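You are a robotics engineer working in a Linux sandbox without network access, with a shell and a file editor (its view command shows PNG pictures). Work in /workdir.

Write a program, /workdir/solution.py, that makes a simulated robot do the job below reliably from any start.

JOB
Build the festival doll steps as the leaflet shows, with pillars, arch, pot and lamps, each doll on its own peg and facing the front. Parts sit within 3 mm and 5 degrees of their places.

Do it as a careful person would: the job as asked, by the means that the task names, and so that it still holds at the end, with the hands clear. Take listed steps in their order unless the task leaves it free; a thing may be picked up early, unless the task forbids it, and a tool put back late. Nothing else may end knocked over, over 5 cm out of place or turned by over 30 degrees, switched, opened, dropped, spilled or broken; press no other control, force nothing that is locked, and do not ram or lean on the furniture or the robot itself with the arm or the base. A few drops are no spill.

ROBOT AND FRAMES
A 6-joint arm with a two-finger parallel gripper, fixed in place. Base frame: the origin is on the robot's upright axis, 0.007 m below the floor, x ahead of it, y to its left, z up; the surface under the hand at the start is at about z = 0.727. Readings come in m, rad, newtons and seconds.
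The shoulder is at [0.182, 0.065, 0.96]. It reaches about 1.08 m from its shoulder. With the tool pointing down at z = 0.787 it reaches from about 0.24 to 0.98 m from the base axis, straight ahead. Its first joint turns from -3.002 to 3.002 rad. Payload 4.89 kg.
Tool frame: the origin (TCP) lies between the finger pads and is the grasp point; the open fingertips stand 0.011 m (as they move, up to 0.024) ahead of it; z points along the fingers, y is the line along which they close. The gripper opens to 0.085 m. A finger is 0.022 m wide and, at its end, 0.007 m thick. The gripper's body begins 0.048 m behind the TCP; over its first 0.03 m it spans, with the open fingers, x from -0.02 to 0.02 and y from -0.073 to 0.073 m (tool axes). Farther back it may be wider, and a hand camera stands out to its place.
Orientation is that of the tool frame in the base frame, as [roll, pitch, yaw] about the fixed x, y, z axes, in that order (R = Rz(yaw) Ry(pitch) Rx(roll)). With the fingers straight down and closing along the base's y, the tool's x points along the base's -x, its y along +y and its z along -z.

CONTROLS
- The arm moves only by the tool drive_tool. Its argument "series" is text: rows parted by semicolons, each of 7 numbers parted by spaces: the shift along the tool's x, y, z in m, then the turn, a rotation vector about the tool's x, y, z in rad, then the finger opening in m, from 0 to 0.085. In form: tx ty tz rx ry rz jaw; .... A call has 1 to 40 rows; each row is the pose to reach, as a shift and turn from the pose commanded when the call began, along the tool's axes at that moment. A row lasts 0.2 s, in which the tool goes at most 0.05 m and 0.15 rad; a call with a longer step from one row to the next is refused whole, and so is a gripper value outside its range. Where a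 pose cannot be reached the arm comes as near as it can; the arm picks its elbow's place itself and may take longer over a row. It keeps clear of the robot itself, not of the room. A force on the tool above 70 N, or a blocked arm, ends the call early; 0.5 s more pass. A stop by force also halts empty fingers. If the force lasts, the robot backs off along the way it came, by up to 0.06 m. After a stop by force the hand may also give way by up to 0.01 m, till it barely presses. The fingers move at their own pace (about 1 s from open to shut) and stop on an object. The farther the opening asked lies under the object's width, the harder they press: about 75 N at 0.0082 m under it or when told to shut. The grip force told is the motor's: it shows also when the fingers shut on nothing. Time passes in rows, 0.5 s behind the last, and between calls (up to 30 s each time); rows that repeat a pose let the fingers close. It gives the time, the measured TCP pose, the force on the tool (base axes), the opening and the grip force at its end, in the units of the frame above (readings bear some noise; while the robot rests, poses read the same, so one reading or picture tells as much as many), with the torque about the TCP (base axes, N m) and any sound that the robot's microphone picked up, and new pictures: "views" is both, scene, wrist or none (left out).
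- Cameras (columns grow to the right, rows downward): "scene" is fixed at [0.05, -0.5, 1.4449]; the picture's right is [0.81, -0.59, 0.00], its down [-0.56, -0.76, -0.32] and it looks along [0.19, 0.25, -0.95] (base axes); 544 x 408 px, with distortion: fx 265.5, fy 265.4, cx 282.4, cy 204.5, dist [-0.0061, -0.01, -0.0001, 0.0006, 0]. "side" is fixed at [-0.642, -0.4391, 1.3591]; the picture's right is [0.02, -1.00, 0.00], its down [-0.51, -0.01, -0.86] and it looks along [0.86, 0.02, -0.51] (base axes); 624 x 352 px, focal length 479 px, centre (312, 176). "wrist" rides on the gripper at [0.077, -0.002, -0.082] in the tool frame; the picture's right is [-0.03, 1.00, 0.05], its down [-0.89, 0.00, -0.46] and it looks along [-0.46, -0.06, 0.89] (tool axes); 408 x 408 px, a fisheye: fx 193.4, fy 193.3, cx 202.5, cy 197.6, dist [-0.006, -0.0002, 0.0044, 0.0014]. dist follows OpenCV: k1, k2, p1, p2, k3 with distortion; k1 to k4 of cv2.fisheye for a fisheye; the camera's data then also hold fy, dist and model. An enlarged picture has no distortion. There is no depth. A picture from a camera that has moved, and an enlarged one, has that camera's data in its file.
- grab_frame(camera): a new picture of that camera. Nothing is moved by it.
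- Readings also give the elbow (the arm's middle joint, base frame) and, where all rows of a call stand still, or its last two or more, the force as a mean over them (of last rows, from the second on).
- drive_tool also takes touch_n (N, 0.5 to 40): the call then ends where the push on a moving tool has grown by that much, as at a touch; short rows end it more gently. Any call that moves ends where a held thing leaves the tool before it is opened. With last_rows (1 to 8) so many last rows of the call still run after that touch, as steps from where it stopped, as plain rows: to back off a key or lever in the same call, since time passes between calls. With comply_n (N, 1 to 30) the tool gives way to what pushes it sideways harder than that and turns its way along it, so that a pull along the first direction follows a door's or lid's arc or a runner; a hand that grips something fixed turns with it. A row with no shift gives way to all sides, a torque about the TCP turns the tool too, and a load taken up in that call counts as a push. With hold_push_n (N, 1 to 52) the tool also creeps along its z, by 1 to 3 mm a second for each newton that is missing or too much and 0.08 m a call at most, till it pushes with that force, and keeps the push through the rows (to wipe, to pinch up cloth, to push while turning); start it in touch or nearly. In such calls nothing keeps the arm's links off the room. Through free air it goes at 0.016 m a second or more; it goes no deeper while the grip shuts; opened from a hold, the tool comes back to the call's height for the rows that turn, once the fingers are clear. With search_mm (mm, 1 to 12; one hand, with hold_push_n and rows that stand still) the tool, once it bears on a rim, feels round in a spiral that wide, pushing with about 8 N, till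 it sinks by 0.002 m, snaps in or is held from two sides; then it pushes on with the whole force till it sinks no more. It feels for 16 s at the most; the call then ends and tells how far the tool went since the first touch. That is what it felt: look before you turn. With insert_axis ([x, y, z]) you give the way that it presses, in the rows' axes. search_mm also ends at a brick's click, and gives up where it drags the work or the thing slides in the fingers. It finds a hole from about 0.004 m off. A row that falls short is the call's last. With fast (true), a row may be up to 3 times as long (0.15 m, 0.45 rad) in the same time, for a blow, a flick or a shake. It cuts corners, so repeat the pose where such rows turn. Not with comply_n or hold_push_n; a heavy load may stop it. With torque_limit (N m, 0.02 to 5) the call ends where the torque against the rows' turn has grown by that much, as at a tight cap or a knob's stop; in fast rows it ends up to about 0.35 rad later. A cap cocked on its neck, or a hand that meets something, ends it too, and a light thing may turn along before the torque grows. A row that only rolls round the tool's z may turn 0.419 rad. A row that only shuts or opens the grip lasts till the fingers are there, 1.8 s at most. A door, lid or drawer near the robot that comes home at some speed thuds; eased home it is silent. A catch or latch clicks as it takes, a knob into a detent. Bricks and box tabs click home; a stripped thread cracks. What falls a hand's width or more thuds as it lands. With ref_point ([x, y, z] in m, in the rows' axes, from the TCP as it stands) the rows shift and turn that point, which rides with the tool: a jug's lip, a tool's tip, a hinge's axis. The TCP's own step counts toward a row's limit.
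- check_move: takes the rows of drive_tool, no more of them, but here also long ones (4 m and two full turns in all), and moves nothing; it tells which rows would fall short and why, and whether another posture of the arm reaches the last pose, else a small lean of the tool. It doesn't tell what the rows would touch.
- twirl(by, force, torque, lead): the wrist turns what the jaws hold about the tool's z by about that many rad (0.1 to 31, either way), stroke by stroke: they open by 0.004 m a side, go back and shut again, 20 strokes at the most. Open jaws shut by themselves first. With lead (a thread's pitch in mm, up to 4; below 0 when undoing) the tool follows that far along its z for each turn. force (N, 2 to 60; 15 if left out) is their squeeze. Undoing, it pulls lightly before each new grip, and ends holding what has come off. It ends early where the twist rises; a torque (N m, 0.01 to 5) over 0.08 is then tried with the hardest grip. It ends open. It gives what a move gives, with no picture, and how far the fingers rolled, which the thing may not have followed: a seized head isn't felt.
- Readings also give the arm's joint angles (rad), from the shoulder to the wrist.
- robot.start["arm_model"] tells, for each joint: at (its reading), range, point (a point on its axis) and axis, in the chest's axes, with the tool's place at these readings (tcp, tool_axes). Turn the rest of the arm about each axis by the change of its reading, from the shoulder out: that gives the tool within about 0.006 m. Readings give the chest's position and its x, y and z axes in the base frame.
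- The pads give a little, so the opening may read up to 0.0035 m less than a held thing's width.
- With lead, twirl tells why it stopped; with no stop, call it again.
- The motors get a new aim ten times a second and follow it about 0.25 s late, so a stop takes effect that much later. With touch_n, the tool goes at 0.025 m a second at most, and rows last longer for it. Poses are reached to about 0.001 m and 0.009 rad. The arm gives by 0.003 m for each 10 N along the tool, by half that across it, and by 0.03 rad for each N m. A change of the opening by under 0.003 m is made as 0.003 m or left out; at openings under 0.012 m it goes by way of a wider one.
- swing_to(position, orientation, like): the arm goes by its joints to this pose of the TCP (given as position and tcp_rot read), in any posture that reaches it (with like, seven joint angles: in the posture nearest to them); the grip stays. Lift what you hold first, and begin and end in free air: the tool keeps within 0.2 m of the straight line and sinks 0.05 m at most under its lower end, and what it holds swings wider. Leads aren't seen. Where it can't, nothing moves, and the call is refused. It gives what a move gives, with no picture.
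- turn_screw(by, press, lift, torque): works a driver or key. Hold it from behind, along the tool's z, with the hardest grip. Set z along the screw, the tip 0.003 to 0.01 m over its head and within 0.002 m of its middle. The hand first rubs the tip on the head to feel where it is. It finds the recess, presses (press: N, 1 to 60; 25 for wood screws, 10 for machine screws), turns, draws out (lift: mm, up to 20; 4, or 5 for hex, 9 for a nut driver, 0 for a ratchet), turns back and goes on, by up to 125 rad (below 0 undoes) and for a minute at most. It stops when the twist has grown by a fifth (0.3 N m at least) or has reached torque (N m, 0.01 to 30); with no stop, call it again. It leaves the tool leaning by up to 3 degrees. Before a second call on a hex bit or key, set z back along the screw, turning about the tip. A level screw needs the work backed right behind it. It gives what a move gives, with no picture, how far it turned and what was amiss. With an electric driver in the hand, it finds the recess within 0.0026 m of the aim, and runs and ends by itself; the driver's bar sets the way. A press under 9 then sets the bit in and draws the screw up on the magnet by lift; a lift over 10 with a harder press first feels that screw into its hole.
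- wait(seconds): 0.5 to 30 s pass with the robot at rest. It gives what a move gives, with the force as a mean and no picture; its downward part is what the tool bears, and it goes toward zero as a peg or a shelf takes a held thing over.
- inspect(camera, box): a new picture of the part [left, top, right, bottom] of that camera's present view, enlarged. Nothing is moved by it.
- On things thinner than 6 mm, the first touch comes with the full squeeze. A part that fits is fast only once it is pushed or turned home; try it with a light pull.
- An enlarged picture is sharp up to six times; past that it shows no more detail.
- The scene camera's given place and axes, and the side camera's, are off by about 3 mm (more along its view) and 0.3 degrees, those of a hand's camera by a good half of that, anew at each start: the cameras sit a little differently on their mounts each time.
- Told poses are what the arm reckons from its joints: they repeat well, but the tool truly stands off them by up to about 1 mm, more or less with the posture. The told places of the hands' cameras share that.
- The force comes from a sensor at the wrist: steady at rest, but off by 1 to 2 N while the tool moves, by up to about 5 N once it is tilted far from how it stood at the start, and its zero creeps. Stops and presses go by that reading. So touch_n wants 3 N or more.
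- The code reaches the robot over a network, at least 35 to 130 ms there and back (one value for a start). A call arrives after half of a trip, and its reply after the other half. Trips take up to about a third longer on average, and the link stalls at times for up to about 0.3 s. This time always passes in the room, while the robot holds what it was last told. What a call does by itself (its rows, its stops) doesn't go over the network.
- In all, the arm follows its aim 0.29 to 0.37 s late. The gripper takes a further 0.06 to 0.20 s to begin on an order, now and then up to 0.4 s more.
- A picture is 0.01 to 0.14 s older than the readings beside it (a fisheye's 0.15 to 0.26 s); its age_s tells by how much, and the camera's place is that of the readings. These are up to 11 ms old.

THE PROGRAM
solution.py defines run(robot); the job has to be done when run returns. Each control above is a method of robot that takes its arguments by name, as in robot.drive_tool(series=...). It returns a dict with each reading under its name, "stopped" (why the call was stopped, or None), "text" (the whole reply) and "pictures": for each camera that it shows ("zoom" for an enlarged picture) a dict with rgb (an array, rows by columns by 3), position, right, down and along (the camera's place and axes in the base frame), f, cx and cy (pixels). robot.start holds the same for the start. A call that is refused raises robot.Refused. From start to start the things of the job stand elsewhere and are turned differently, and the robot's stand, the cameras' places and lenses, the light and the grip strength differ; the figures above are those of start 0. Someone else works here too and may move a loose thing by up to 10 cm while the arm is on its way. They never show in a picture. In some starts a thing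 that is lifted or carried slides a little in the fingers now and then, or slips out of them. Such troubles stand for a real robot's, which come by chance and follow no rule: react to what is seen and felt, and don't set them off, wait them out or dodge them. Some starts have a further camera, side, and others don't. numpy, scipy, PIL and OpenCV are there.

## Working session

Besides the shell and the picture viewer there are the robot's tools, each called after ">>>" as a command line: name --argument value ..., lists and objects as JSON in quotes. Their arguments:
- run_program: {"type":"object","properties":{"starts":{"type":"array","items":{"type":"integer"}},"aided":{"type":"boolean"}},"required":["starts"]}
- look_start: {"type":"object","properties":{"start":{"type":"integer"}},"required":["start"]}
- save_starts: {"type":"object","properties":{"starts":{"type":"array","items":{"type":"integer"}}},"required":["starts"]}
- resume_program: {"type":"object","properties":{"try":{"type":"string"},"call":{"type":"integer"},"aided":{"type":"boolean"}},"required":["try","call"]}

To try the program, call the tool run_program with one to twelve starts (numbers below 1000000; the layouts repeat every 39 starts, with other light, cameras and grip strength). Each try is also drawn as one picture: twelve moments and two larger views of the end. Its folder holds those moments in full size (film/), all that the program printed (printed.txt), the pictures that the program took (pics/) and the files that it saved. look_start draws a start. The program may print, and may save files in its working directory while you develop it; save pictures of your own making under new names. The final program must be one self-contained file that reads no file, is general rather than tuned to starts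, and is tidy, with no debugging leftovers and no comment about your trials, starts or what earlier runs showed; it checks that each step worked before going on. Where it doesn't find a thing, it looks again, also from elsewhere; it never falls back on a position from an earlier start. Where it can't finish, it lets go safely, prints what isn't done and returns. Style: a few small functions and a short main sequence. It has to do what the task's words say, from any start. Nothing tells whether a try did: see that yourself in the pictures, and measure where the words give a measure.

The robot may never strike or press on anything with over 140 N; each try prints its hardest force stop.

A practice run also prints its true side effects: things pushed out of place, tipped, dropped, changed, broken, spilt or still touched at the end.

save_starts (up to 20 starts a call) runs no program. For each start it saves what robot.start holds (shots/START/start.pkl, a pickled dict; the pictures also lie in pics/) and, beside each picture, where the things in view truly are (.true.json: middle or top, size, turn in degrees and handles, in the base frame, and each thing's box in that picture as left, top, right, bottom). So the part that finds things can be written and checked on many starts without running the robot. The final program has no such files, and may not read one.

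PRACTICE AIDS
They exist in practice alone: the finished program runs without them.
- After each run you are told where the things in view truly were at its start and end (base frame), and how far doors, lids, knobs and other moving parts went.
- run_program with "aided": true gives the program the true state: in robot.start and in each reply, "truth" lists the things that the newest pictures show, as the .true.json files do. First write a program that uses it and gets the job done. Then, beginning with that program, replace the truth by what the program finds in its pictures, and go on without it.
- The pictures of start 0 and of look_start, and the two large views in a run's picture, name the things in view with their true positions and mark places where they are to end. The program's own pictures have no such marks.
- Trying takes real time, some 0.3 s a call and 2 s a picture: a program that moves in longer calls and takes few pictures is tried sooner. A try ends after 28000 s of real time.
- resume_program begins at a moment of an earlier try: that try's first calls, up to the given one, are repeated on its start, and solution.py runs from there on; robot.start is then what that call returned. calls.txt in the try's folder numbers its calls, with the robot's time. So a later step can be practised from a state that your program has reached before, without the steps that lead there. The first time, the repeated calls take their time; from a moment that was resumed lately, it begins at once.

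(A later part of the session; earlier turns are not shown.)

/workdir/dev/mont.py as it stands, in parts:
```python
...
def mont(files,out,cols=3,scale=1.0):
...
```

```bash
cd /workdir && ls . src dev runs && wc -l src/* dev/* && cat src/a_geo.py src/b_shapes.py
```

```text
.:
dev
pics
runs
shots
solution.py
src
start0
v

dev:
base.py
geom.py
lib.py
mont.py
ortho0.py
t1.py
t2.py
util.py

runs:
003_start1
004_start1
005_start15
005_start2
005_start23
005_start30
005_start38
005_start40
006_start16
007_start16
008_start16

src:
a_geo.py
b_shapes.py
c_kit.py
d_see.py
e_find.py
   65 src/a_geo.py
  137 src/b_shapes.py
   77 src/c_kit.py
  133 src/d_see.py
  122 src/e_find.py
   43 dev/base.py
   38 dev/geom.py
   18 dev/lib.py
   13 dev/mont.py
   20 dev/ortho0.py
   27 dev/t1.py
   31 dev/t2.py
   32 dev/util.py
  756 total
"""Builds the festival doll steps.

Every part has a model of its edges, which is fitted to pictures of the hand's camera: to find the part, to
see how it sits in the fingers, to see its seat, and to check it afterwards. Models are in mm, the rest in m.
"""
import cv2
import numpy as np
from scipy import fft, ndimage
from scipy.optimize import linear_sum_assignment
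from scipy.spatial.transform import Rotation

MM = 0.001
DEG = np.pi / 180
UP = np.array([0.0, 0.0, 1.0])
norm, inverse = np.linalg.norm, np.linalg.inv


class Trouble(Exception):
    """A step did not work."""


# ---------------------------------------------------------------- poses

def pose(at=(0, 0, 0), yaw=0.0, pitch=0.0, roll=0.0):
    T = np.eye(4)
    T[:3, :3], T[:3, 3] = Rotation.from_euler("xyz", [roll, pitch, yaw]).as_matrix(), at
    return T


def apply(T, points):
    return np.asarray(points) @ T[:3, :3].T + T[:3, 3]


def moved(T, shift=(0, 0, 0), turn=(0, 0, 0)):
    """T shifted, and turned about its own origin, both in the outer axes."""
    out = T.copy()
    out[:3, :3] = Rotation.from_rotvec(turn).as_matrix() @ T[:3, :3]
    out[:3, 3] += shift
    return out


def turn_between(A, B):
    return Rotation.from_matrix(B[:3, :3] @ A[:3, :3].T).as_rotvec()


def heading(T):
    return np.arctan2(T[1, 0], T[0, 0])


def tilt(T):
    return np.arccos(np.clip(T[2, 2], -1, 1))


def wrap(angle):
    return (angle + np.pi) % (2 * np.pi) - np.pi


def toward(yaw):
    return np.stack([np.cos(yaw), np.sin(yaw), np.zeros_like(yaw, float)], -1)


def unit(v):
    return v / (norm(v, axis=-1, keepdims=True) + 1e-12)


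# ---------------------------------------------------------------- shapes

def ray_box(box, points, eye):
    """The stretch of each line from a point (0) to the eye (1) that lies in the box."""
    ends = (box[:, None] - points) / (eye - points + 1e-9)
    return np.maximum(ends.min(0).max(1), 0), np.minimum(ends.max(0).min(1), 1)


def box_gap(box, points):
    return norm(np.maximum(np.maximum(box[0] - points, points - box[1]), 0), axis=-1)


def block(x0, x1, y0, y1, z0, z1):
    return np.sort(np.array([[x0, y0, z0], [x1, y1, z1]], float), axis=0)


def box_skin(box, step=6.0):
    axes = [np.linspace(a, b, int((b - a) / step) + 2) for a, b in box.T]
    grid = np.stack(np.meshgrid(*axes), -1).reshape(-1, 3)
    return grid[np.isclose(grid[:, None], box).any((1, 2))]


class Lathe:
    """An upright turned piece; its profile is rows of (z, radius, colour of the band below)."""

    def __init__(self, rows, at=(0, 0, 0)):
        self.at = np.array(at, float)
        self.z, self.r = np.array([row[:2] for row in rows], float).T
        self.colours = np.array([row[2] for row in rows[1:]])
        self.slope = unit(np.stack([np.diff(self.z), np.diff(self.r)], 1))
        self.box = block(-self.r.max(), self.r.max(), -self.r.max(), self.r.max(), self.z[0], self.z[-1]) + self.at

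    def levels(self, step):
        """Band number, z and radius at even steps along the profile."""
        run = np.r_[0, np.cumsum(np.hypot(np.diff(self.z), np.diff(self.r)))]
        at = np.arange(step / 2, run[-1], step)
        return np.searchsorted(run, at) - 1, np.interp(at, run, self.z), np.interp(at, run, self.r)

    def circles(self, z, r, step):
        """Points round these circles: circle number, point, outward direction."""
        counts = np.maximum(2 * np.pi * r / step, 4).astype(int) // 2 * 2
        which = np.repeat(np.arange(len(r)), counts)
        out = toward(np.concatenate([(np.arange(n) + 0.5) * 2 * np.pi / n for n in counts]))
        return which, self.at + out * r[which, None] + UP * z[which, None], out

    def skin(self, step):
        band, z, r = self.levels(step)
        which, points, out = self.circles(z, r, step)
        band = band[which]
        return points, out * self.slope[band, :1] - UP * self.slope[band, 1:], self.colours[band]

    def edges(self, eye):
        """Rims, colour borders and the two flanks as seen from the eye: points and tangents."""
        below, above = np.vstack([[0, 1], self.slope]), np.vstack([self.slope, [0, -1]])
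        marked = ((below * above).sum(1) < 0.6) | np.r_[False, self.colours[1:] != self.colours[:-1], False]
        which, rims, out = self.circles(self.z, self.r, 1.5)
        faces = [((out * s[which, :1] - UP * s[which, 1:]) * (eye - rims)).sum(1) > 0 for s in (below, above)]
        keep = ((faces[0] != faces[1]) | (marked[which] & faces[0])) & (self.r[which] > 0.5)
        points, tangents = [rims[keep]], [np.cross(UP, out[keep])]
        band, z, r = self.levels(1.3)
        to_eye, (dz, dr) = eye - self.at, self.slope[band].T
        cos = (r + dr * (to_eye[2] - z) / (dz + 1e-9)) / (norm(to_eye[:2]) + 1e-9)
        ok = abs(cos) < 0.93
        for sign in (-1, 1):
            out = toward(np.arctan2(to_eye[1], to_eye[0]) + sign * np.arccos(cos[ok]))
            points.append(self.at + out * r[ok, None] + UP * z[ok, None])
            tangents.append(out * dr[ok, None] + UP * dz[ok, None])
        return np.vstack(points), np.vstack(tangents)

    def hides(self, points, eye):
        t0, t1 = ray_box(self.box, points, eye)
        hit = t0 < t1
        t = np.linspace(t0[hit], t1[hit], 24)[..., None]
        p = points[hit] * (1 - t) + eye * t - self.at
        inside = np.hypot(p[..., 0], p[..., 1]) < np.interp(p[..., 2], self.z, self.r) - 0.2
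        hit[hit] = (inside & (p[..., 2] < self.z[-1] - 0.1)).any(0)
        return hit


class Shape:
    """A rigid thing: the lines that show on it, and the boxes and turned pieces that fill it."""

    def __init__(self, lines=(), boxes=(), lathes=()):
        self.boxes, self.lathes = list(boxes), list(lathes)
        self.solids = self.boxes + [lathe.box for lathe in self.lathes]
        self.box = np.array([np.min(self.solids, (0, 1)), np.max(self.solids, (0, 1))])
        points, tangents = [np.empty((0, 3))], [np.empty((0, 3))]
        for line in lines:
            for a, b in zip(np.array(line[:-1], float), np.array(line[1:], float)):
                n = max(1, int(norm(b - a) / 2.5))
                points.append(a + np.outer((np.arange(n) + 0.5) / n, b - a))
                tangents.append(np.tile(unit(b - a), (n, 1)))
        self.drawn = np.vstack(points), np.vstack(tangents)

    def cloud(self):
        return np.vstack([box_skin(b) for b in self.boxes] + [lathe.skin(3.5)[0] for lathe in self.lathes])

    def hides(self, points, eye):
        hidden = np.zeros(len(points), bool)
        if np.less(*ray_box(self.box, points, eye)).any():
            for box in self.boxes:
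                hidden |= np.less(*ray_box(box + [[0.05], [-0.05]], points, eye))
            for lathe in self.lathes:
                hidden |= lathe.hides(points, eye)
        return hidden

    def edges(self, eye):
        points, tangents = map(np.vstack, zip(self.drawn, *(lathe.edges(eye) for lathe in self.lathes)))
        seen = ~self.hides(points, eye)
        return points[seen], tangents[seen]


def ring(x, y, z, r, n=20):
    return (x, y, z) + r / np.cos(np.pi / n) * toward(np.linspace(0, 2 * np.pi, n + 1))


def frame(x, y, z, half_x, half_y):
    return [(x + i * half_x, y + j * half_y, z) for i, j in ((1, 1), (1, -1), (-1, -1), (-1, 1), (1, 1))]


def faces(outline, half):
    """An outline in x and z, drawn on both faces of a plate."""
    return [[(x, y, z) for x, z in outline] for y in (-half, half)]


def plate(outline, half):
    return faces(outline + outline[:1], half) + [[(x, -half, z), (x, half, z)] for x, z in outline]


def bar(half_x, half_y, height):
    return plate([(-half_x, 0), (half_x, 0), (half_x, height), (-half_x, height)], half_y)


def peg(x, y, z, height, r):
    return Lathe([(0, r, ""), (height - 2, r, "wood"), (height, r - 1.2, "wood"), (height + 0.01, 0, "wood")], (x, y, z))
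```

```bash
cd /workdir && cat src/c_kit.py src/d_see.py
```

```text
# ---------------------------------------------------------------- the kit and the hand (x is a part's front)

PLINTH_TOP, SLOT_DEPTH, SLOT_X, SPAN, LAMP_X, LAMP_Y = 18, 12, -17.5, 95, 82, 60
STEPS = ((50, 42), (0, 82), (-50, 122))
TREAD_TOP, DOLL_PITCH, PILLAR_TOP = 10, 55, 88


class Doll(Shape):
    def __init__(self, dress, band, radius, neck, hat=None, height=None):
        self.neck, self.waist, self.head, self.hatted = neck, 0.625 * neck, neck + 8.5, hat is not None
        rows = [(0, radius, ""), (2, radius, dress), (5, radius, band), (11, radius, dress),
                (self.waist - 1.3, 9.9, dress), (self.waist + 1.3, 9.9, band), (neck - 5, 10.7, dress),
                (neck, 4.8, dress)]
        for angle in np.arange(-45, 31 if hat else 91, 15):
            r = 9.2 if angle < -30 else 9.45 if angle < 15 else 9.7
            rows.append((self.head + r * np.sin(angle * DEG), r * np.cos(angle * DEG), "head"))
        if hat:
            rows += [(self.head + 5.7, 8, "head"), (self.head + 7.7, 8.7, hat), (height, 2, hat), (height + 0.01, 0, hat)]
        super().__init__(lathes=[Lathe(rows)])


def make_kit():
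    stairs = [(-75, 0), (75, 0)] + [(x + dx, z) for x, z in STEPS for dx in (25, -25)]
    crest = [(79 * np.cos(a), 12 + 34 * np.sin(a)) for a in np.linspace(0, np.pi, 15)]
    return {
        "plinth": Shape(bar(107.5, 120, PLINTH_TOP) + [frame(SLOT_X, y, PLINTH_TOP, 75.5, 5.5) for y in (-SPAN, SPAN)],
                        [block(-107.5, 107.5, -120, 120, 0, PLINTH_TOP)],
                        [peg(LAMP_X, y, PLINTH_TOP, 8, 3.3) for y in (-LAMP_Y, LAMP_Y)]),
        "side": Shape(plate(stairs, 5), [block(-75, x + 25, -5, 5, 0, z) for x, z in STEPS],
                      [peg(x, 0, z, height, 3) for (x, z), height in zip(STEPS, (9, 9, 28))]),
        "tread": Shape(bar(110, 24, TREAD_TOP) + [ring(x, 0, TREAD_TOP, 3.6) for x in (-SPAN, SPAN)],
                       [block(-110, 110, -24, 24, 0, TREAD_TOP)],
                       [peg(k * DOLL_PITCH, 0, TREAD_TOP, 8, 3.3) for k in (-1, 0, 1)]),
        "arch": Shape(bar(108, 9, 12) + faces(crest, 6) + [ring(x, 0, 12, 3.6) for x in (-SPAN, SPAN)],
                      [block(-108, 108, -9, 9, 0, 12)] + [block(-x, x, -6, 6, 0, z) for x, z in crest[1:7]]),
        "pillar": Shape(lathes=[Lathe([(z, r, "gold") for z, r in (
            (0, 11), (14, 11), (20, 8), (42, 8), (46, 9.7), (50, 8), (76, 8), (80, 11), (PILLAR_TOP, 11),
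            (PILLAR_TOP + 0.01, 3), (95, 3), (97, 1.8), (97.01, 0))])]),
        "lamp": Shape(lathes=[Lathe([(z, r, "brass") for z, r in (
            (0, 12), (9.6, 12), (13.2, 5.9), (24.1, 5.9), (29, 11.2), (32.1, 11.2), (33, 3), (38, 3.9), (45.8, 0))])]),
        "pot": Shape(lathes=[Lathe([
            (0, 10.7, ""), (11.2, 15.8, "silver"), (22.3, 14.7, "silver"), (30, 7.8, "silver"), (34.8, 11.6, "silver"),
            (35, 7.8, "silver"), (42.7, 14.5, "leaf"), (42.8, 9.5, "leaf"), (43.5, 9.8, "bud"), (53.7, 6.9, "bud"),
            (61, 0, "bud")])]),
        "red": Doll("red", "gold", 13, 39, "gold", 67.5),
        "green": Doll("green", "gold", 14, 37, "gold", 62.5),
        "blue": Doll("blue", "white", 13, 37, "white", 59.5),
        "yellow": Doll("yellow", "red", 13, 37, "red", 59.5),
        "pink": Doll("pink", "gold", 14, 39),
        "orange": Doll("orange", "green", 14, 37),
        "white": Doll("white", "red", 15, 31),
        "purple": Doll("purple", "gold", 15, 31),
    }


KIT = make_kit()


def fingertips(opening):
    """How far the fingertips stand ahead of the TCP at an opening, both in mm."""
    return np.sqrt(57 ** 2 - (opening / 2 - 6) ** 2) - 32.7


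def hand_shape(opening):
    half, tip = opening / 2, fingertips(opening)
    boxes = [block(-20, 20, -42, 42, -48, -100), block(-38, 38, -38, 38, -100, -210),
             block(-55, -30, -20, 20, -84, -124)]
    for s in (-1, 1):
        boxes += [block(-11, 11, s * half, s * (half + 7), tip, tip - 38),
                  block(-8, 8, s * half, s * (half + 14), tip - 6, tip - 38),
                  block(-14, 14, s * half, s * (half + 15), tip - 36, tip - 44),
                  block(-14, 14, s * half, s * (half + 34), tip - 43, tip - 58),
                  block(-19, 19, s * min(half, 12), s * (half + 42), tip - 58, -55),
                  block(-20, 20, 0, s * 71, -52, -90)]
    return Shape(boxes=boxes)


# ---------------------------------------------------------------- fitting models to pictures

class Body:
    """A shape at a pose; size is the metres that one of the shape's units measures."""

    def __init__(self, shape, T=None, size=MM):
        self.shape, self.T, self.size = shape, T, size

    def outer(self, points):
        return apply(self.T, np.asarray(points) * self.size)

    def inner(self, points):
        return apply(inverse(self.T), points) / self.size

    def hides(self, points, eye):
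        return self.shape.hides(self.inner(points), self.inner(eye))


class View:
    """An enlarged (pinhole) picture; lens holds the corrections to the camera's told place, axes and focus."""

    def __init__(self, picture, lens=None, hand=None):
        self.rgb = cv2.GaussianBlur(picture["rgb"].astype(np.float32), (0, 0), 0.7)
        self.told = np.eye(4)
        axes = np.stack([picture[k] for k in ("right", "down", "along")], 1)
        self.told[:3, :3], self.told[:3, 3] = Rotation.from_matrix(axes).as_matrix(), picture["position"]
        self.told_f, self.centre, self.hand = picture["f"], np.array([picture["cx"], picture["cy"]]) - 0.5, hand
        self.correct(np.zeros(7) if lens is None else lens)

    def correct(self, lens):
        self.T = self.told @ moved(np.eye(4), lens[:3], lens[3:6])
        self.f, self.eye = self.told_f * (1 + lens[6]), self.T[:3, 3]

    def project(self, points):
        c = (points - self.eye) @ self.T[:3, :3]
        return self.centre + self.f * c[..., :2] / np.maximum(c[..., 2:], 1e-3)

    def shows(self, points, others=()):
        uv = self.project(points)
        seen = ((uv > 3) & (uv < np.array(self.rgb.shape[1::-1]) - 4)).all(-1)
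        for body in [*others, self.hand]:
            if body is not None and seen.any():
                seen[seen] = ~body.hides(points[seen], self.eye)
        return seen


def sample(image, uv):
    """The image's values at an array of pixel positions."""
    flat = np.asarray(uv, np.float32).reshape(-1, 2)
    rows = np.pad(flat, ((0, 1024 - len(flat) % 1024), (0, 0))).reshape(-1, 1024, 2)
    out = cv2.remap(image, rows, None, cv2.INTER_LINEAR, borderMode=cv2.BORDER_REPLICATE)
    return out.reshape(-1, *image.shape[2:])[:len(flat)].reshape(*np.shape(uv)[:-1], *image.shape[2:])


def edges_across(view, uv, normal, reach):
    """For each point, the places along its normal (in pixels) where the colour jumps, and how plainly."""
    steps = np.arange(-reach - 2, reach + 3)
    line = uv[:, None] + steps[:, None] * normal[:, None]
    along = normal[:, None, ::-1] * [1, -1]
    colour = sum(sample(view.rgb, line + k * along) for k in (-1.5, 0, 1.5)) / 3
    jump = norm(colour[:, 2:] - colour[:, :-2], axis=-1)
    a, b, c = jump[:, :-2], jump[:, 1:-1], jump[:, 2:]
    peak = (b > a) & (b >= c)
    contrast = b / (colour[:, 2:-2].max(-1) + 40)
    places = steps[2:-2] + peak * 0.5 * (c - a) / np.maximum(2 * b - a - c, 1e-6)
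    return places, peak * contrast ** 2 / (contrast ** 2 + 0.08 ** 2)


class Traces:
    """A body's visible edges in one view, with the picture's edges beside them (in m)."""

    def __init__(self, body, view, others, reach):
        points, tangents = body.shape.edges(body.inner(view.eye))
        seen = view.shows(body.outer(points), others)
        self.view, self.points = view, points[seen]
        there = body.outer(self.points)
        self.uv = view.project(there)
        self.normal = unit(view.project(body.outer(self.points + tangents[seen])) - self.uv)[:, ::-1] * [1, -1]
        self.pixel = ((there - view.eye) @ view.T[:3, 2]) ** 2 / norm(there - view.eye, axis=1) / view.f
        if len(there):
            pixels = int(np.clip(reach / np.median(self.pixel), 3, 60))
            places, self.plain = edges_across(view, self.uv, self.normal, pixels)
            self.places = places * self.pixel[:, None]

    def shifts(self, body):
        return ((self.view.project(body.outer(self.points)) - self.uv) * self.normal).sum(1) * self.pixel

    def pull(self, shifts, slack):
        """Where the nearby edges draw each point, and how surely (0 to 1)."""
        slack = np.maximum(slack, 0.6 * self.pixel)[:, None]
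        w = self.plain * np.exp(-0.5 * ((self.places - shifts[:, None]) / slack) ** 2)
        total = w.sum(1) + 1e-12
        return (w * self.places).sum(1) / total, 1.25 * total / (total + 0.25)


def fit(body, views, spread, reach=4 * MM, others=(), lens=None):
    """Lays the body's edges on those in the views and returns the share of them that are there.

    spread tells how far each figure may be off: x, y, z and three turns in the body's axes, then, when
    the camera is being calibrated, the body's size and the seven figures of the lens.
    """
    spread = np.array(spread, float)
    T, size, first_lens = body.T, body.size, np.copy(lens)
    free = np.eye(len(spread))[spread > 0] * spread

    def take(x):
        d = x @ free
        body.T = T @ moved(np.eye(4), d[:3], d[3:6])
        if lens is not None:
            body.size, lens[:] = size * (1 + d[6]), first_lens + d[7:]
            for view in views:
                view.correct(lens)

    x, sure = np.zeros(len(free)), [0.0]
    for wide, narrow in ((reach / 2, reach / 6), (reach / 5, 0.3 * MM), (0.4 * MM, 0.25 * MM)):
        traces = [t for t in (Traces(body, view, others, 2.5 * wide) for view in views) if len(t.points)]
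        if sum(len(t.points) for t in traces) < 25:
            return 0.0
        slopes = []
        for step in np.eye(len(x)) * 0.01:
            take(x + step)
            slopes.append([t.shifts(body) / 0.01 for t in traces])
        slopes = [np.stack(s, 1) for s in zip(*slopes)]
        J, dx = np.vstack(slopes), np.zeros(len(x))
        for slack in np.geomspace(wide, narrow, 10):
            goal, sure = map(np.concatenate, zip(*(t.pull(s @ dx, slack) for t, s in zip(traces, slopes))))
            JW = J.T * sure / (2.5 * slack) ** 2
            dx = np.linalg.solve(JW @ J + np.eye(len(x)), JW @ goal - x)
        x = x + dx
        take(x)
    return float(np.mean(sure))
```

```bash
cd /workdir && cat src/e_find.py dev/t2.py dev/lib.py dev/base.py dev/t1.py
```

```text
# ---------------------------------------------------------------- finding things

TABLE_Z, MAT, KIT_SIZE = 0.73, np.array([0.77, 0.32]), 0.96 * MM
PALETTE = {
    "red": (128, 47, 51), "green": (48, 88, 54), "blue": (44, 58, 94), "yellow": (125, 98, 46),
    "pink": (124, 65, 88), "orange": (128, 65, 47), "white": (160, 148, 140), "purple": (77, 52, 90),
    "gold": (145, 112, 58), "brass": (160, 130, 75), "silver": (100, 98, 100), "leaf": (50, 100, 65),
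    "bud": (120, 82, 56), "head": (52, 46, 44)}


def tone(rgb):
    """Two hues and the brightness, on a log scale."""
    c = np.log(np.asarray(rgb, np.float32) + 12)
    return np.stack([c[..., 0] - c[..., 1], c[..., 2] - c[..., 1], c.max(-1)], -1)


def mat_likeness(rgb):
    red, blue, _ = np.moveaxis(tone(rgb), -1, 0)
    return np.clip((blue - red) / 0.2, 0, 1) * (red < 0.08) * (blue > -0.05)


def coat(body, view, others, step):
    """The points of a turned part that face the camera: own place, colour name, colour seen."""
    points, normals, names = body.shape.lathes[0].skin(step)
    eye = body.inner(view.eye)
    seen = (unit(eye - points) * normals).sum(1) > 0.3
    seen[seen] = ~body.shape.hides(points[seen], eye) & view.shows(body.outer(points[seen]), others)
    return points[seen], names[seen], sample(view.rgb, view.project(body.outer(points[seen])))


def colour_match(body, views, others):
    _, names, rgb = map(np.concatenate, zip(*(coat(body, view, others, 3.0) for view in views)))
    if len(names) < 20:
        return 0.0
    off = (tone(rgb) - tone([PALETTE[name] for name in names])) / (0.2, 0.24, 0.5)
    return float(np.mean(1 / (1 + (off ** 2).sum(1) / 6) ** 3))


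class Survey:
    """A patch of the table, seen in some views, in which shapes are sought at all places and turns."""

    def __init__(self, views, T, extent, cell=1.5 * MM):
        self.views, self.T, self.cell, self.fields = views, T, cell, {}
        x, y = np.meshgrid(*(np.arange(-e / 2, e / 2, cell) for e in extent))
        self.grid = apply(T, np.stack([x, y, 0 * x], -1)).astype(np.float32)
        self.padded = [fft.next_fast_len(n + 64) for n in x.shape]

    def mean(self, height, measure):
        """A measure of the pictures as they look from above at a height, averaged over the views."""
        points, total, count = self.grid + np.float32(height * UP), 0, 0
        for view in self.views:
            seen = view.shows(points[::4, ::4]).repeat(4, 0).repeat(4, 1)[:len(points), :points.shape[1]]
            total, count = total + seen * measure(sample(view.rgb, view.project(points))), count + seen
        return total / np.maximum(count, 1)

    def field(self, level):
        """The spectrum of the edge directions at a height in mm."""
        def directions(rgb):
            g = cv2.Sobel(rgb, -1, 1, 0) + 1j * cv2.Sobel(rgb, -1, 0, 1)
            g = (g * g).sum(-1) / (4 * (rgb.mean(-1) + 50)) ** 2
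            return g / (abs(g) + 0.12 ** 2)

        if level not in self.fields:
            self.fields[level] = fft.fft2(self.mean(level * MM, directions).astype(np.complex64), self.padded)
        return self.fields[level]

    def sweep(self, body, rest, yaws, count):
        """The likeliest poses of a body that lies as rest tells, each with a score."""
        lying = Body(body.shape, rest, body.size)
        points, tangents = body.shape.edges(lying.inner(100 * UP))
        points, tangents = lying.outer(points), tangents @ rest[:3, :3].T
        level = abs(tangents[:, 2]) < 0.6
        spot, way = points[level, :2] @ [1, 1j] / self.cell, unit(tangents[level, :2]) @ [1, 1j]
        heights = np.round(points[level, 2] / (4 * MM)) * 4
        rows, columns = self.grid.shape[:2]
        best, turn = np.zeros((2, rows, columns), np.float32)
        for yaw in yaws:
            at, spectrum = np.round(spot * np.exp(1j * yaw)), 0
            for height in np.unique(heights):
                stencil, k = np.zeros(self.padded, np.complex64), heights == height
                np.add.at(stencil, (at[k].imag.astype(int), at[k].real.astype(int)), way[k] ** 2 * np.exp(2j * yaw))
                spectrum = spectrum + self.field(height) * fft.fft2(stencil).conj()
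            score = fft.ifft2(spectrum).real[:rows, :columns] / len(spot)
            turn[score > best], best = yaw, np.maximum(best, score)
        peaks = np.argwhere((best == ndimage.maximum_filter(best, int(0.02 / self.cell))) & (best > 0.08))
        peaks = sorted(map(tuple, peaks), key=lambda k: -best[k])[:count]
        return [(best[k], pose(self.grid[k], heading(self.T) + turn[k]) @ rest) for k in peaks]


def find_mat(views):
    """The rough pose of the blue mat, with x along it, and how well it stands out."""
    survey = Survey(views, pose((0.3, 0, TABLE_Z)), (1.8, 2.2), 0.01)
    blue = survey.mean(0, mat_likeness).astype(np.float32)
    y, x = np.mgrid[-0.5:0.505:0.01, -0.5:0.505:0.01]
    found = []
    for yaw in np.arange(0, np.pi, 2 * DEG):
        p = (x + 1j * y) * np.exp(-1j * yaw)
        out = np.maximum(abs(p.real) - MAT[0] / 2, abs(p.imag) - MAT[1] / 2)
        inside, around = (out < 0) & (out > -0.07), (out > 0) & (out < 0.04)
        score = cv2.filter2D(blue, -1, inside / inside.sum() - around / around.sum(), borderType=cv2.BORDER_CONSTANT)
        found.append((score.max(), pose(survey.grid.reshape(-1, 3)[score.argmax()], yaw)))
    return max(found, key=lambda f: f[0])


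def find_facing(doll, views, others):
    """Turns a doll's pose about its axis so that face and arms match the views; returns how well they do."""
    shape, yaws = doll.shape, np.arange(-180, 180, 0.5) * DEG
    points, _, rgb = map(np.concatenate, zip(*(coat(doll, view, others, 0.6) for view in views)))
    z = points[:, 2] - shape.head
    head = (z > -5.5) & (z < 3.8)
    if head.sum() < 60:
        return 0.0
    z, colour = z[head], tone(rgb[head])
    off = abs(wrap(np.arctan2(points[head, 1], points[head, 0]) - yaws[:, None])) / DEG
    eye = np.hypot((off - 24) * DEG * 9.5, z - 0.5)
    expected = np.clip((79 - off) / 4, -1, 1) * np.clip((eye - 1.25) / 0.4, -1, 1)
    skin = np.clip((colour[:, 0] - colour[:, 1] - 0.36) / 0.2, -1, 1)
    score = expected @ skin / len(skin)
    doll.T = doll.T @ pose(yaw=yaws[score.argmax()])
    return float(score.max())


from dev.lib import *
out=[]
for i in range(40):
    s=pickle.load(open(f'shots/{i}/start.pkl','rb'))
    t=json.load(open(f'shots/{i}/pics/000_scene.true.json'))['things']
    q,T=find_mat([View(s['pictures']['scene'])])
    O=pose((np.array(t[1]['centre'])+t[2]['centre'])/2,t[1]['yaw']*DEG); D=inverse(O)@T
    out.append([q,D[0,3],D[1,3],heading(D)/DEG])
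out=np.array(out); print(out.min(0),out.mean(0),out.max(0))
for s in (40,2,15,30,38,23):
    S=pickle.load(open(f'runs/005_start{s}/data.pkl','rb')); size=S['t'][0]['size'][0]/240
    B=[(kind(t),tbody(t,size)) for t in S['t']]
    lens=np.zeros(7)
    fit(B[0][1],[mkview(d) for d in S['D'] if d['tag']=='plinth'],[MM,MM,.5*MM,0,0,.05,0.002,2*MM,2*MM,3*MM,.003,.003,.003,0],8*MM,lens=lens)
    vs=[mkview(S['D'][i],lens) for i in (1,2,3,4,7)]
    _,T=find_mat([View(S['start']['pictures']['scene'])]); T[2,3]=S['o'][2]
    sv=Survey(vs,T,MAT+0.14); t0=time.time()
    for k,sh in KIT.items():
        b=Body(sh,None,size)
        rest=pose((0,0,8*size if k=='tread' else 0))
        yaws=np.arange(0,360 if k in('side','plinth') else 180,3)*DEG if sh.boxes else [0]
        res=[]
        for sc,b.T in sv.sweep(b,rest,yaws,6 if sh.boxes else 16):
            if sh.boxes: q=fit(b,vs,[4*MM,4*MM,MM,0,0,.04])
            else: q=colour_match(b,vs,[])
            ok=[kk for kk,o in B if norm(o.T[:2,3]-b.T[:2,3])<0.006]
            res.append((sc*q,sc,q,ok[0] if ok else '?'))
        res.sort(reverse=True)
        n=dict(side=2,tread=3,pillar=2,lamp=2).get(k,1)
        print(k+':',' '.join('%.0f*%.0f%s'%(100*r[1],100*r[2],'' if r[3]==k else r[3][:3]) for r in res[n-1:n+1]),end=' | ')
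    print('%.1f'%(time.time()-t0))
from dev.util import mont,pickle,json,rect
import sys,glob,time
for f in sorted(glob.glob('/workdir/src/*.py')): exec(compile(open(f).read(),f,'exec'))
def mkview(d,lens=None,w=85):
    T=np.eye(4);T[:3,:3]=d['tR'];T[:3,3]=d['tp']
    return View(d,lens,Body(hand_shape(w),T))
def draw(v,bodies,k=2):
    im=cv2.resize(v.rgb.astype(np.uint8)[...,::-1],None,fx=k,fy=k,interpolation=cv2.INTER_CUBIC)
    for b in bodies:
        t=Traces(b,v,[o for o in bodies if o is not b],0.001)
        if not len(t.points): continue
        _,s=t.pull(np.zeros(len(t.uv)),0.25*MM)
        for u,q in zip(t.uv,s): cv2.circle(im,tuple(int(x) for x in ((u+.5)*k-.5)*16),10,(0,255,0) if q>0.5 else (0,0,255),-1,cv2.LINE_AA,4)
    return im
def kind(t):
    n=t['name'].split(); return n[0] if n[-1]=='doll' else n[-1]
def tbody(t,size):
    k=kind(t); return Body(KIT[k],pose([*t['centre'][:2],t['foot_top_z'][0]],(t['yaw']-(0 if k in('tread','arch') else 90))*DEG),size)
import numpy as np, cv2, pickle, json
from scipy.spatial.transform import Rotation as Rot

def down(yaw, lean=0.0):
    """Tool pointing down, camera side (tool x) toward heading yaw; lean tips the tool z toward -x"""
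    c,s=np.cos(yaw),np.sin(yaw)
    R=np.array([[c,s,0],[s,-c,0],[0,0,-1.]])
    return R@Rot.from_rotvec([0,-lean,0]).as_matrix()

def project(p,X):
    X=np.atleast_2d(X)-p['position']
    x,y,z=X@p['right'],X@p['down'],X@p['along']
    if p.get('model')=='fisheye':
        r=np.hypot(x,y)+1e-12; t=np.arctan2(r,z); k=p['dist']
        s=t*(1+k[0]*t**2+k[1]*t**4+k[2]*t**6+k[3]*t**8)/r
        u,v=x*s,y*s
    else: u,v=x/z,y/z
    return np.stack([p['cx']+p['f']*u,p['cy']+p.get('fy',p['f'])*v],-1)

class Arm:
    def __init__(s,robot):
        s.r=robot; s.take(robot.start); s.jaw=0.085; s.sync()
        w=robot.start['pictures']['wrist']; s.w=w
        s.cp=s.R.T@(w['position']-s.p); s.cR=s.R.T@np.stack([w['right'],w['down'],w['along']],1)
    def take(s,o):
        s.o=o; s.p=np.array(o['position']); s.R=Rot.from_euler('xyz',o['tcp_rot']).as_matrix(); return o
    def sync(s): s.P=s.p.copy(); s.Q=s.R.copy()
    def cam(s):
        c=dict(s.w); M=s.R@s.cR
        c.update(position=s.p+s.R@s.cp,right=M[:,0],down=M[:,1],along=M[:,2]); return c
    def go(s,p=None,R=None,jaw=None,step=0.04,hold=0,**kw):
        p=s.P if p is None else np.array(p,float); R=s.Q if R is None else R
        if jaw is not None: s.jaw=jaw
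        t=s.Q.T@(p-s.P); w=Rot.from_matrix(s.Q.T@R).as_rotvec()
        n=int(max(1,np.ceil(np.linalg.norm(t)/step),np.ceil(np.linalg.norm(w)/0.14)))
        rows=[[*(t*min(1,i/n)),*(w*min(1,i/n)),s.jaw] for i in range(1,n+1+hold)]
        o=s.take(s.r.drive_tool(series='; '.join(' '.join('%.6f'%v for v in r) for r in rows),**kw))
        if o['stopped']: print('stopped',o['stopped']); s.sync()
        else: s.P,s.Q=p.copy(),R.copy()
        return o
    def zoom(s,X,half=34):
        u=project(s.cam(),X)[0]; u=np.clip(np.round(u),half,408-half)
        return s.r.inspect(camera='wrist',box=[int(u[0]-half),int(u[1]-half),int(u[0]+half),int(u[1]+half)])['pictures']['zoom']
from dev.lib import *
from collections import defaultdict
C=defaultdict(list); ims=[]
for s in (40,2,15,30,38,23):
    S=pickle.load(open(f'runs/005_start{s}/data.pkl','rb')); size=S['t'][0]['size'][0]/240
    B=[(kind(t),tbody(t,size)) for t in S['t']]
    lens=np.zeros(7)
    fit(B[0][1],[mkview(d) for d in S['D'] if d['tag']=='plinth'],[MM,MM,.5*MM,0,0,.05,0.002,2*MM,2*MM,3*MM,.003,.003,.003,0],8*MM,lens=lens)
    vs=[mkview(d,lens) for d in S['D']]
    out=[]
    for k,b in B[1:]:
        T0=b.T; oth=[o for _,o in B if o is not b]
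        q=fit(b,vs[7:] if k in('tread','arch') else vs[1:4],[3*MM]*3+[0,0,0 if len(b.shape.boxes)==0 else .03],others=oth)
        out.append('%s %.2f %s'%(k,q,np.round((b.T-T0)[:3,3]*1000,1)))
        if not b.shape.boxes:
            P,N,L=b.shape.lathes[0].skin(2.5)
            for v in vs[1:4]:
                e=b.inner(v.eye); ok=((unit(e-P)*N).sum(1)>0.4)&~b.shape.hides(P,e)&v.shows(b.outer(P),oth)
                c=sample(v.rgb,v.project(b.outer(P[ok])))
                for l in set(L[ok]):
                    if (L[ok]==l).sum()>25: C[l].append(np.median(c[L[ok]==l],0))
    if s in(30,23): print(s,out)
    v=vs[1]; m=v.rgb[...,2]>v.rgb[...,0]*1.2; print('mat',np.median(v.rgb[m],0))
    if s==2: ims+=[draw(vs[i],[b for _,b in B]) for i in (2,8)]
for l,c in C.items():
    c=np.log(np.array(c)+12); f=np.stack([c[:,0]-c[:,1],c[:,2]-c[:,1],c.max(1)],1); print(l,len(c),np.exp(c.mean(0)).round()-12,f.mean(0).round(2),f.std(0).round(2))
mont(ims,'v/a.png',2)
```

```bash
cd /workdir && sed -i 's/unit(tangents\[level, :2\]) @ \[1, 1j\]/unit(tangents[level, :2]) @ [1j, -1]/' src/e_find.py && python3 -m dev.t2
```

```text
[ 0.3031 -0.2172  0.0495 -2.    ] [ 0.4329 -0.1901  0.0662 -0.125 ] [ 0.5113 -0.1676  0.0824  2.    ]
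plinth: 58*77 37*55? | side: 39*68 34*37? | tread: 64*75 58*58? | arch: 45*85 48*35? | pillar: 54*52 27*56? | lamp: 67*49? 38*44yel | pot: 55*48? 38*39whi | red: 36*36 43*23? | green: 48*44? 50*37? | blue: 48*57 34*40? | yellow: 59*53 43*31? | pink: 48*66 41*26whi | orange: 47*47pin 44*45 | white: 48*72 32*61? | purple: 35*56 34*43pin | 8.8
plinth: 53*79 35*56? | side: 40*72 39*39? | tread: 67*73 55*66? | arch: 60*43? 55*42? | pillar: 57*67 24*31? | lamp: 60*59? 33*60pil | pot: 55*56? 48*32whi | red: 36*46 49*26? | green: 51*51? 47*38? | blue: 42*58 27*39? | yellow: 60*48 44*27? | pink: 46*66 43*49ora | orange: 43*73 50*38whi | white: 56*78 29*53? | purple: 38*56 56*37whi | 7.7
plinth: 59*78 36*53? | side: 41*35? 40*35? | tread: 69*81 58*59? | arch: 49*86 47*30? | pillar: 55*57 26*33red | lamp: 64*51? 43*61yel | pot: 44*56? 49*33whi | red: 46*46 54*28? | green: 54*48? 47*25red | blue: 52*65 54*21? | yellow: 52*57 42*20? | pink: 49*52ora 43*55 | orange: 48*67 30*54? | white: 54*78 44*39pur | purple: 44*61 54*34whi | 7.2
plinth: 61*78 42*49? | side: 38*67 35*37? | tread: 77*78 58*56? | arch: 44*81 55*43? | pillar: 51*61 23*29? | lamp: 60*35? 35*31yel | pot: 46*49? 41*42whi | red: 51*40 40*34pin | green: 50*39? 34*18? | blue: 45*60 33*44? | yellow: 55*45 43*22? | pink: 44*58 50*36ora | orange: 51*64 44*38pin | white: 38*68 33*57? | purple: 38*57 40*30pin | 6.8
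plinth: 53*72 33*50? | side: 42*71 38*40? | tread: 57*78 52*57? | arch: 50*88 40*59? | pillar: 57*44 33*35? | lamp: 65*50? 45*38yel | pot: 50*47? 45*34whi | red: 42*52 48*29pin | green: 35*51? 41*23? | blue: 41*60 44*34? | yellow: 48*53 42*31? | pink: 49*68 52*38ora | orange: 52*70 49*40pin | white: 53*77 44*34pur | purple: 44*53 53*36whi | 6.2
plinth: 63*81 44*61? | side: 44*49? 42*48? | tread: 66*76 50*58? | arch: 56*43? 55*42? | pillar: 53*56 22*38? | lamp: 63*50? 38*38yel | pot: 51*51? 48*35whi | red: 42*30ora 43*22? | green: 46*43? 45*33? | blue: 49*63 43*35? | yellow: 53*40 45*17? | pink: 47*69 45*51ora | orange: 45*61 47*28pin | white: 50*80 41*41? | purple: 37*52 50*33whi | 6.6
```

```bash
cd /workdir && cat dev/mont.py && python3 -c "
from dev.mont import mont
import glob
fs=[f'shots/{i}/pics/000_scene.png' for i in (0,1,5,9,22,35)]
mont(fs,'v/a.png',3)
import pickle
S=pickle.load(open('runs/005_start2/data.pkl','rb'))
mont([S['D'][i]['rgb'][...,::-1].copy() for i in (1,2,3,4,5,6,7,8)],'v/b.png',4)
"
```

```text
import sys, cv2, numpy as np
def mont(files,out,cols=3,scale=1.0):
    ims=[cv2.imread(f) if isinstance(f,str) else f for f in files]
    if scale!=1: ims=[cv2.resize(i,None,fx=scale,fy=scale,interpolation=cv2.INTER_CUBIC if scale>1 else cv2.INTER_AREA) for i in ims]
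    h=max(i.shape[0] for i in ims); w=max(i.shape[1] for i in ims)
    rows=(len(ims)+cols-1)//cols
    g=np.zeros((rows*h,cols*w,3),np.uint8)
    for k,i in enumerate(ims):
        g[k//cols*h:k//cols*h+i.shape[0],k%cols*w:k%cols*w+i.shape[1]]=i
        if isinstance(files[k],str): cv2.putText(g,files[k].split('/')[-1][:-4],(k%cols*w+3,k//cols*h+12),0,0.4,(0,255,255),1)
    cv2.imwrite(out,g)
if __name__=='__main__':
    mont(sys.argv[4:],sys.argv[1],int(sys.argv[2]),float(sys.argv[3]))
```

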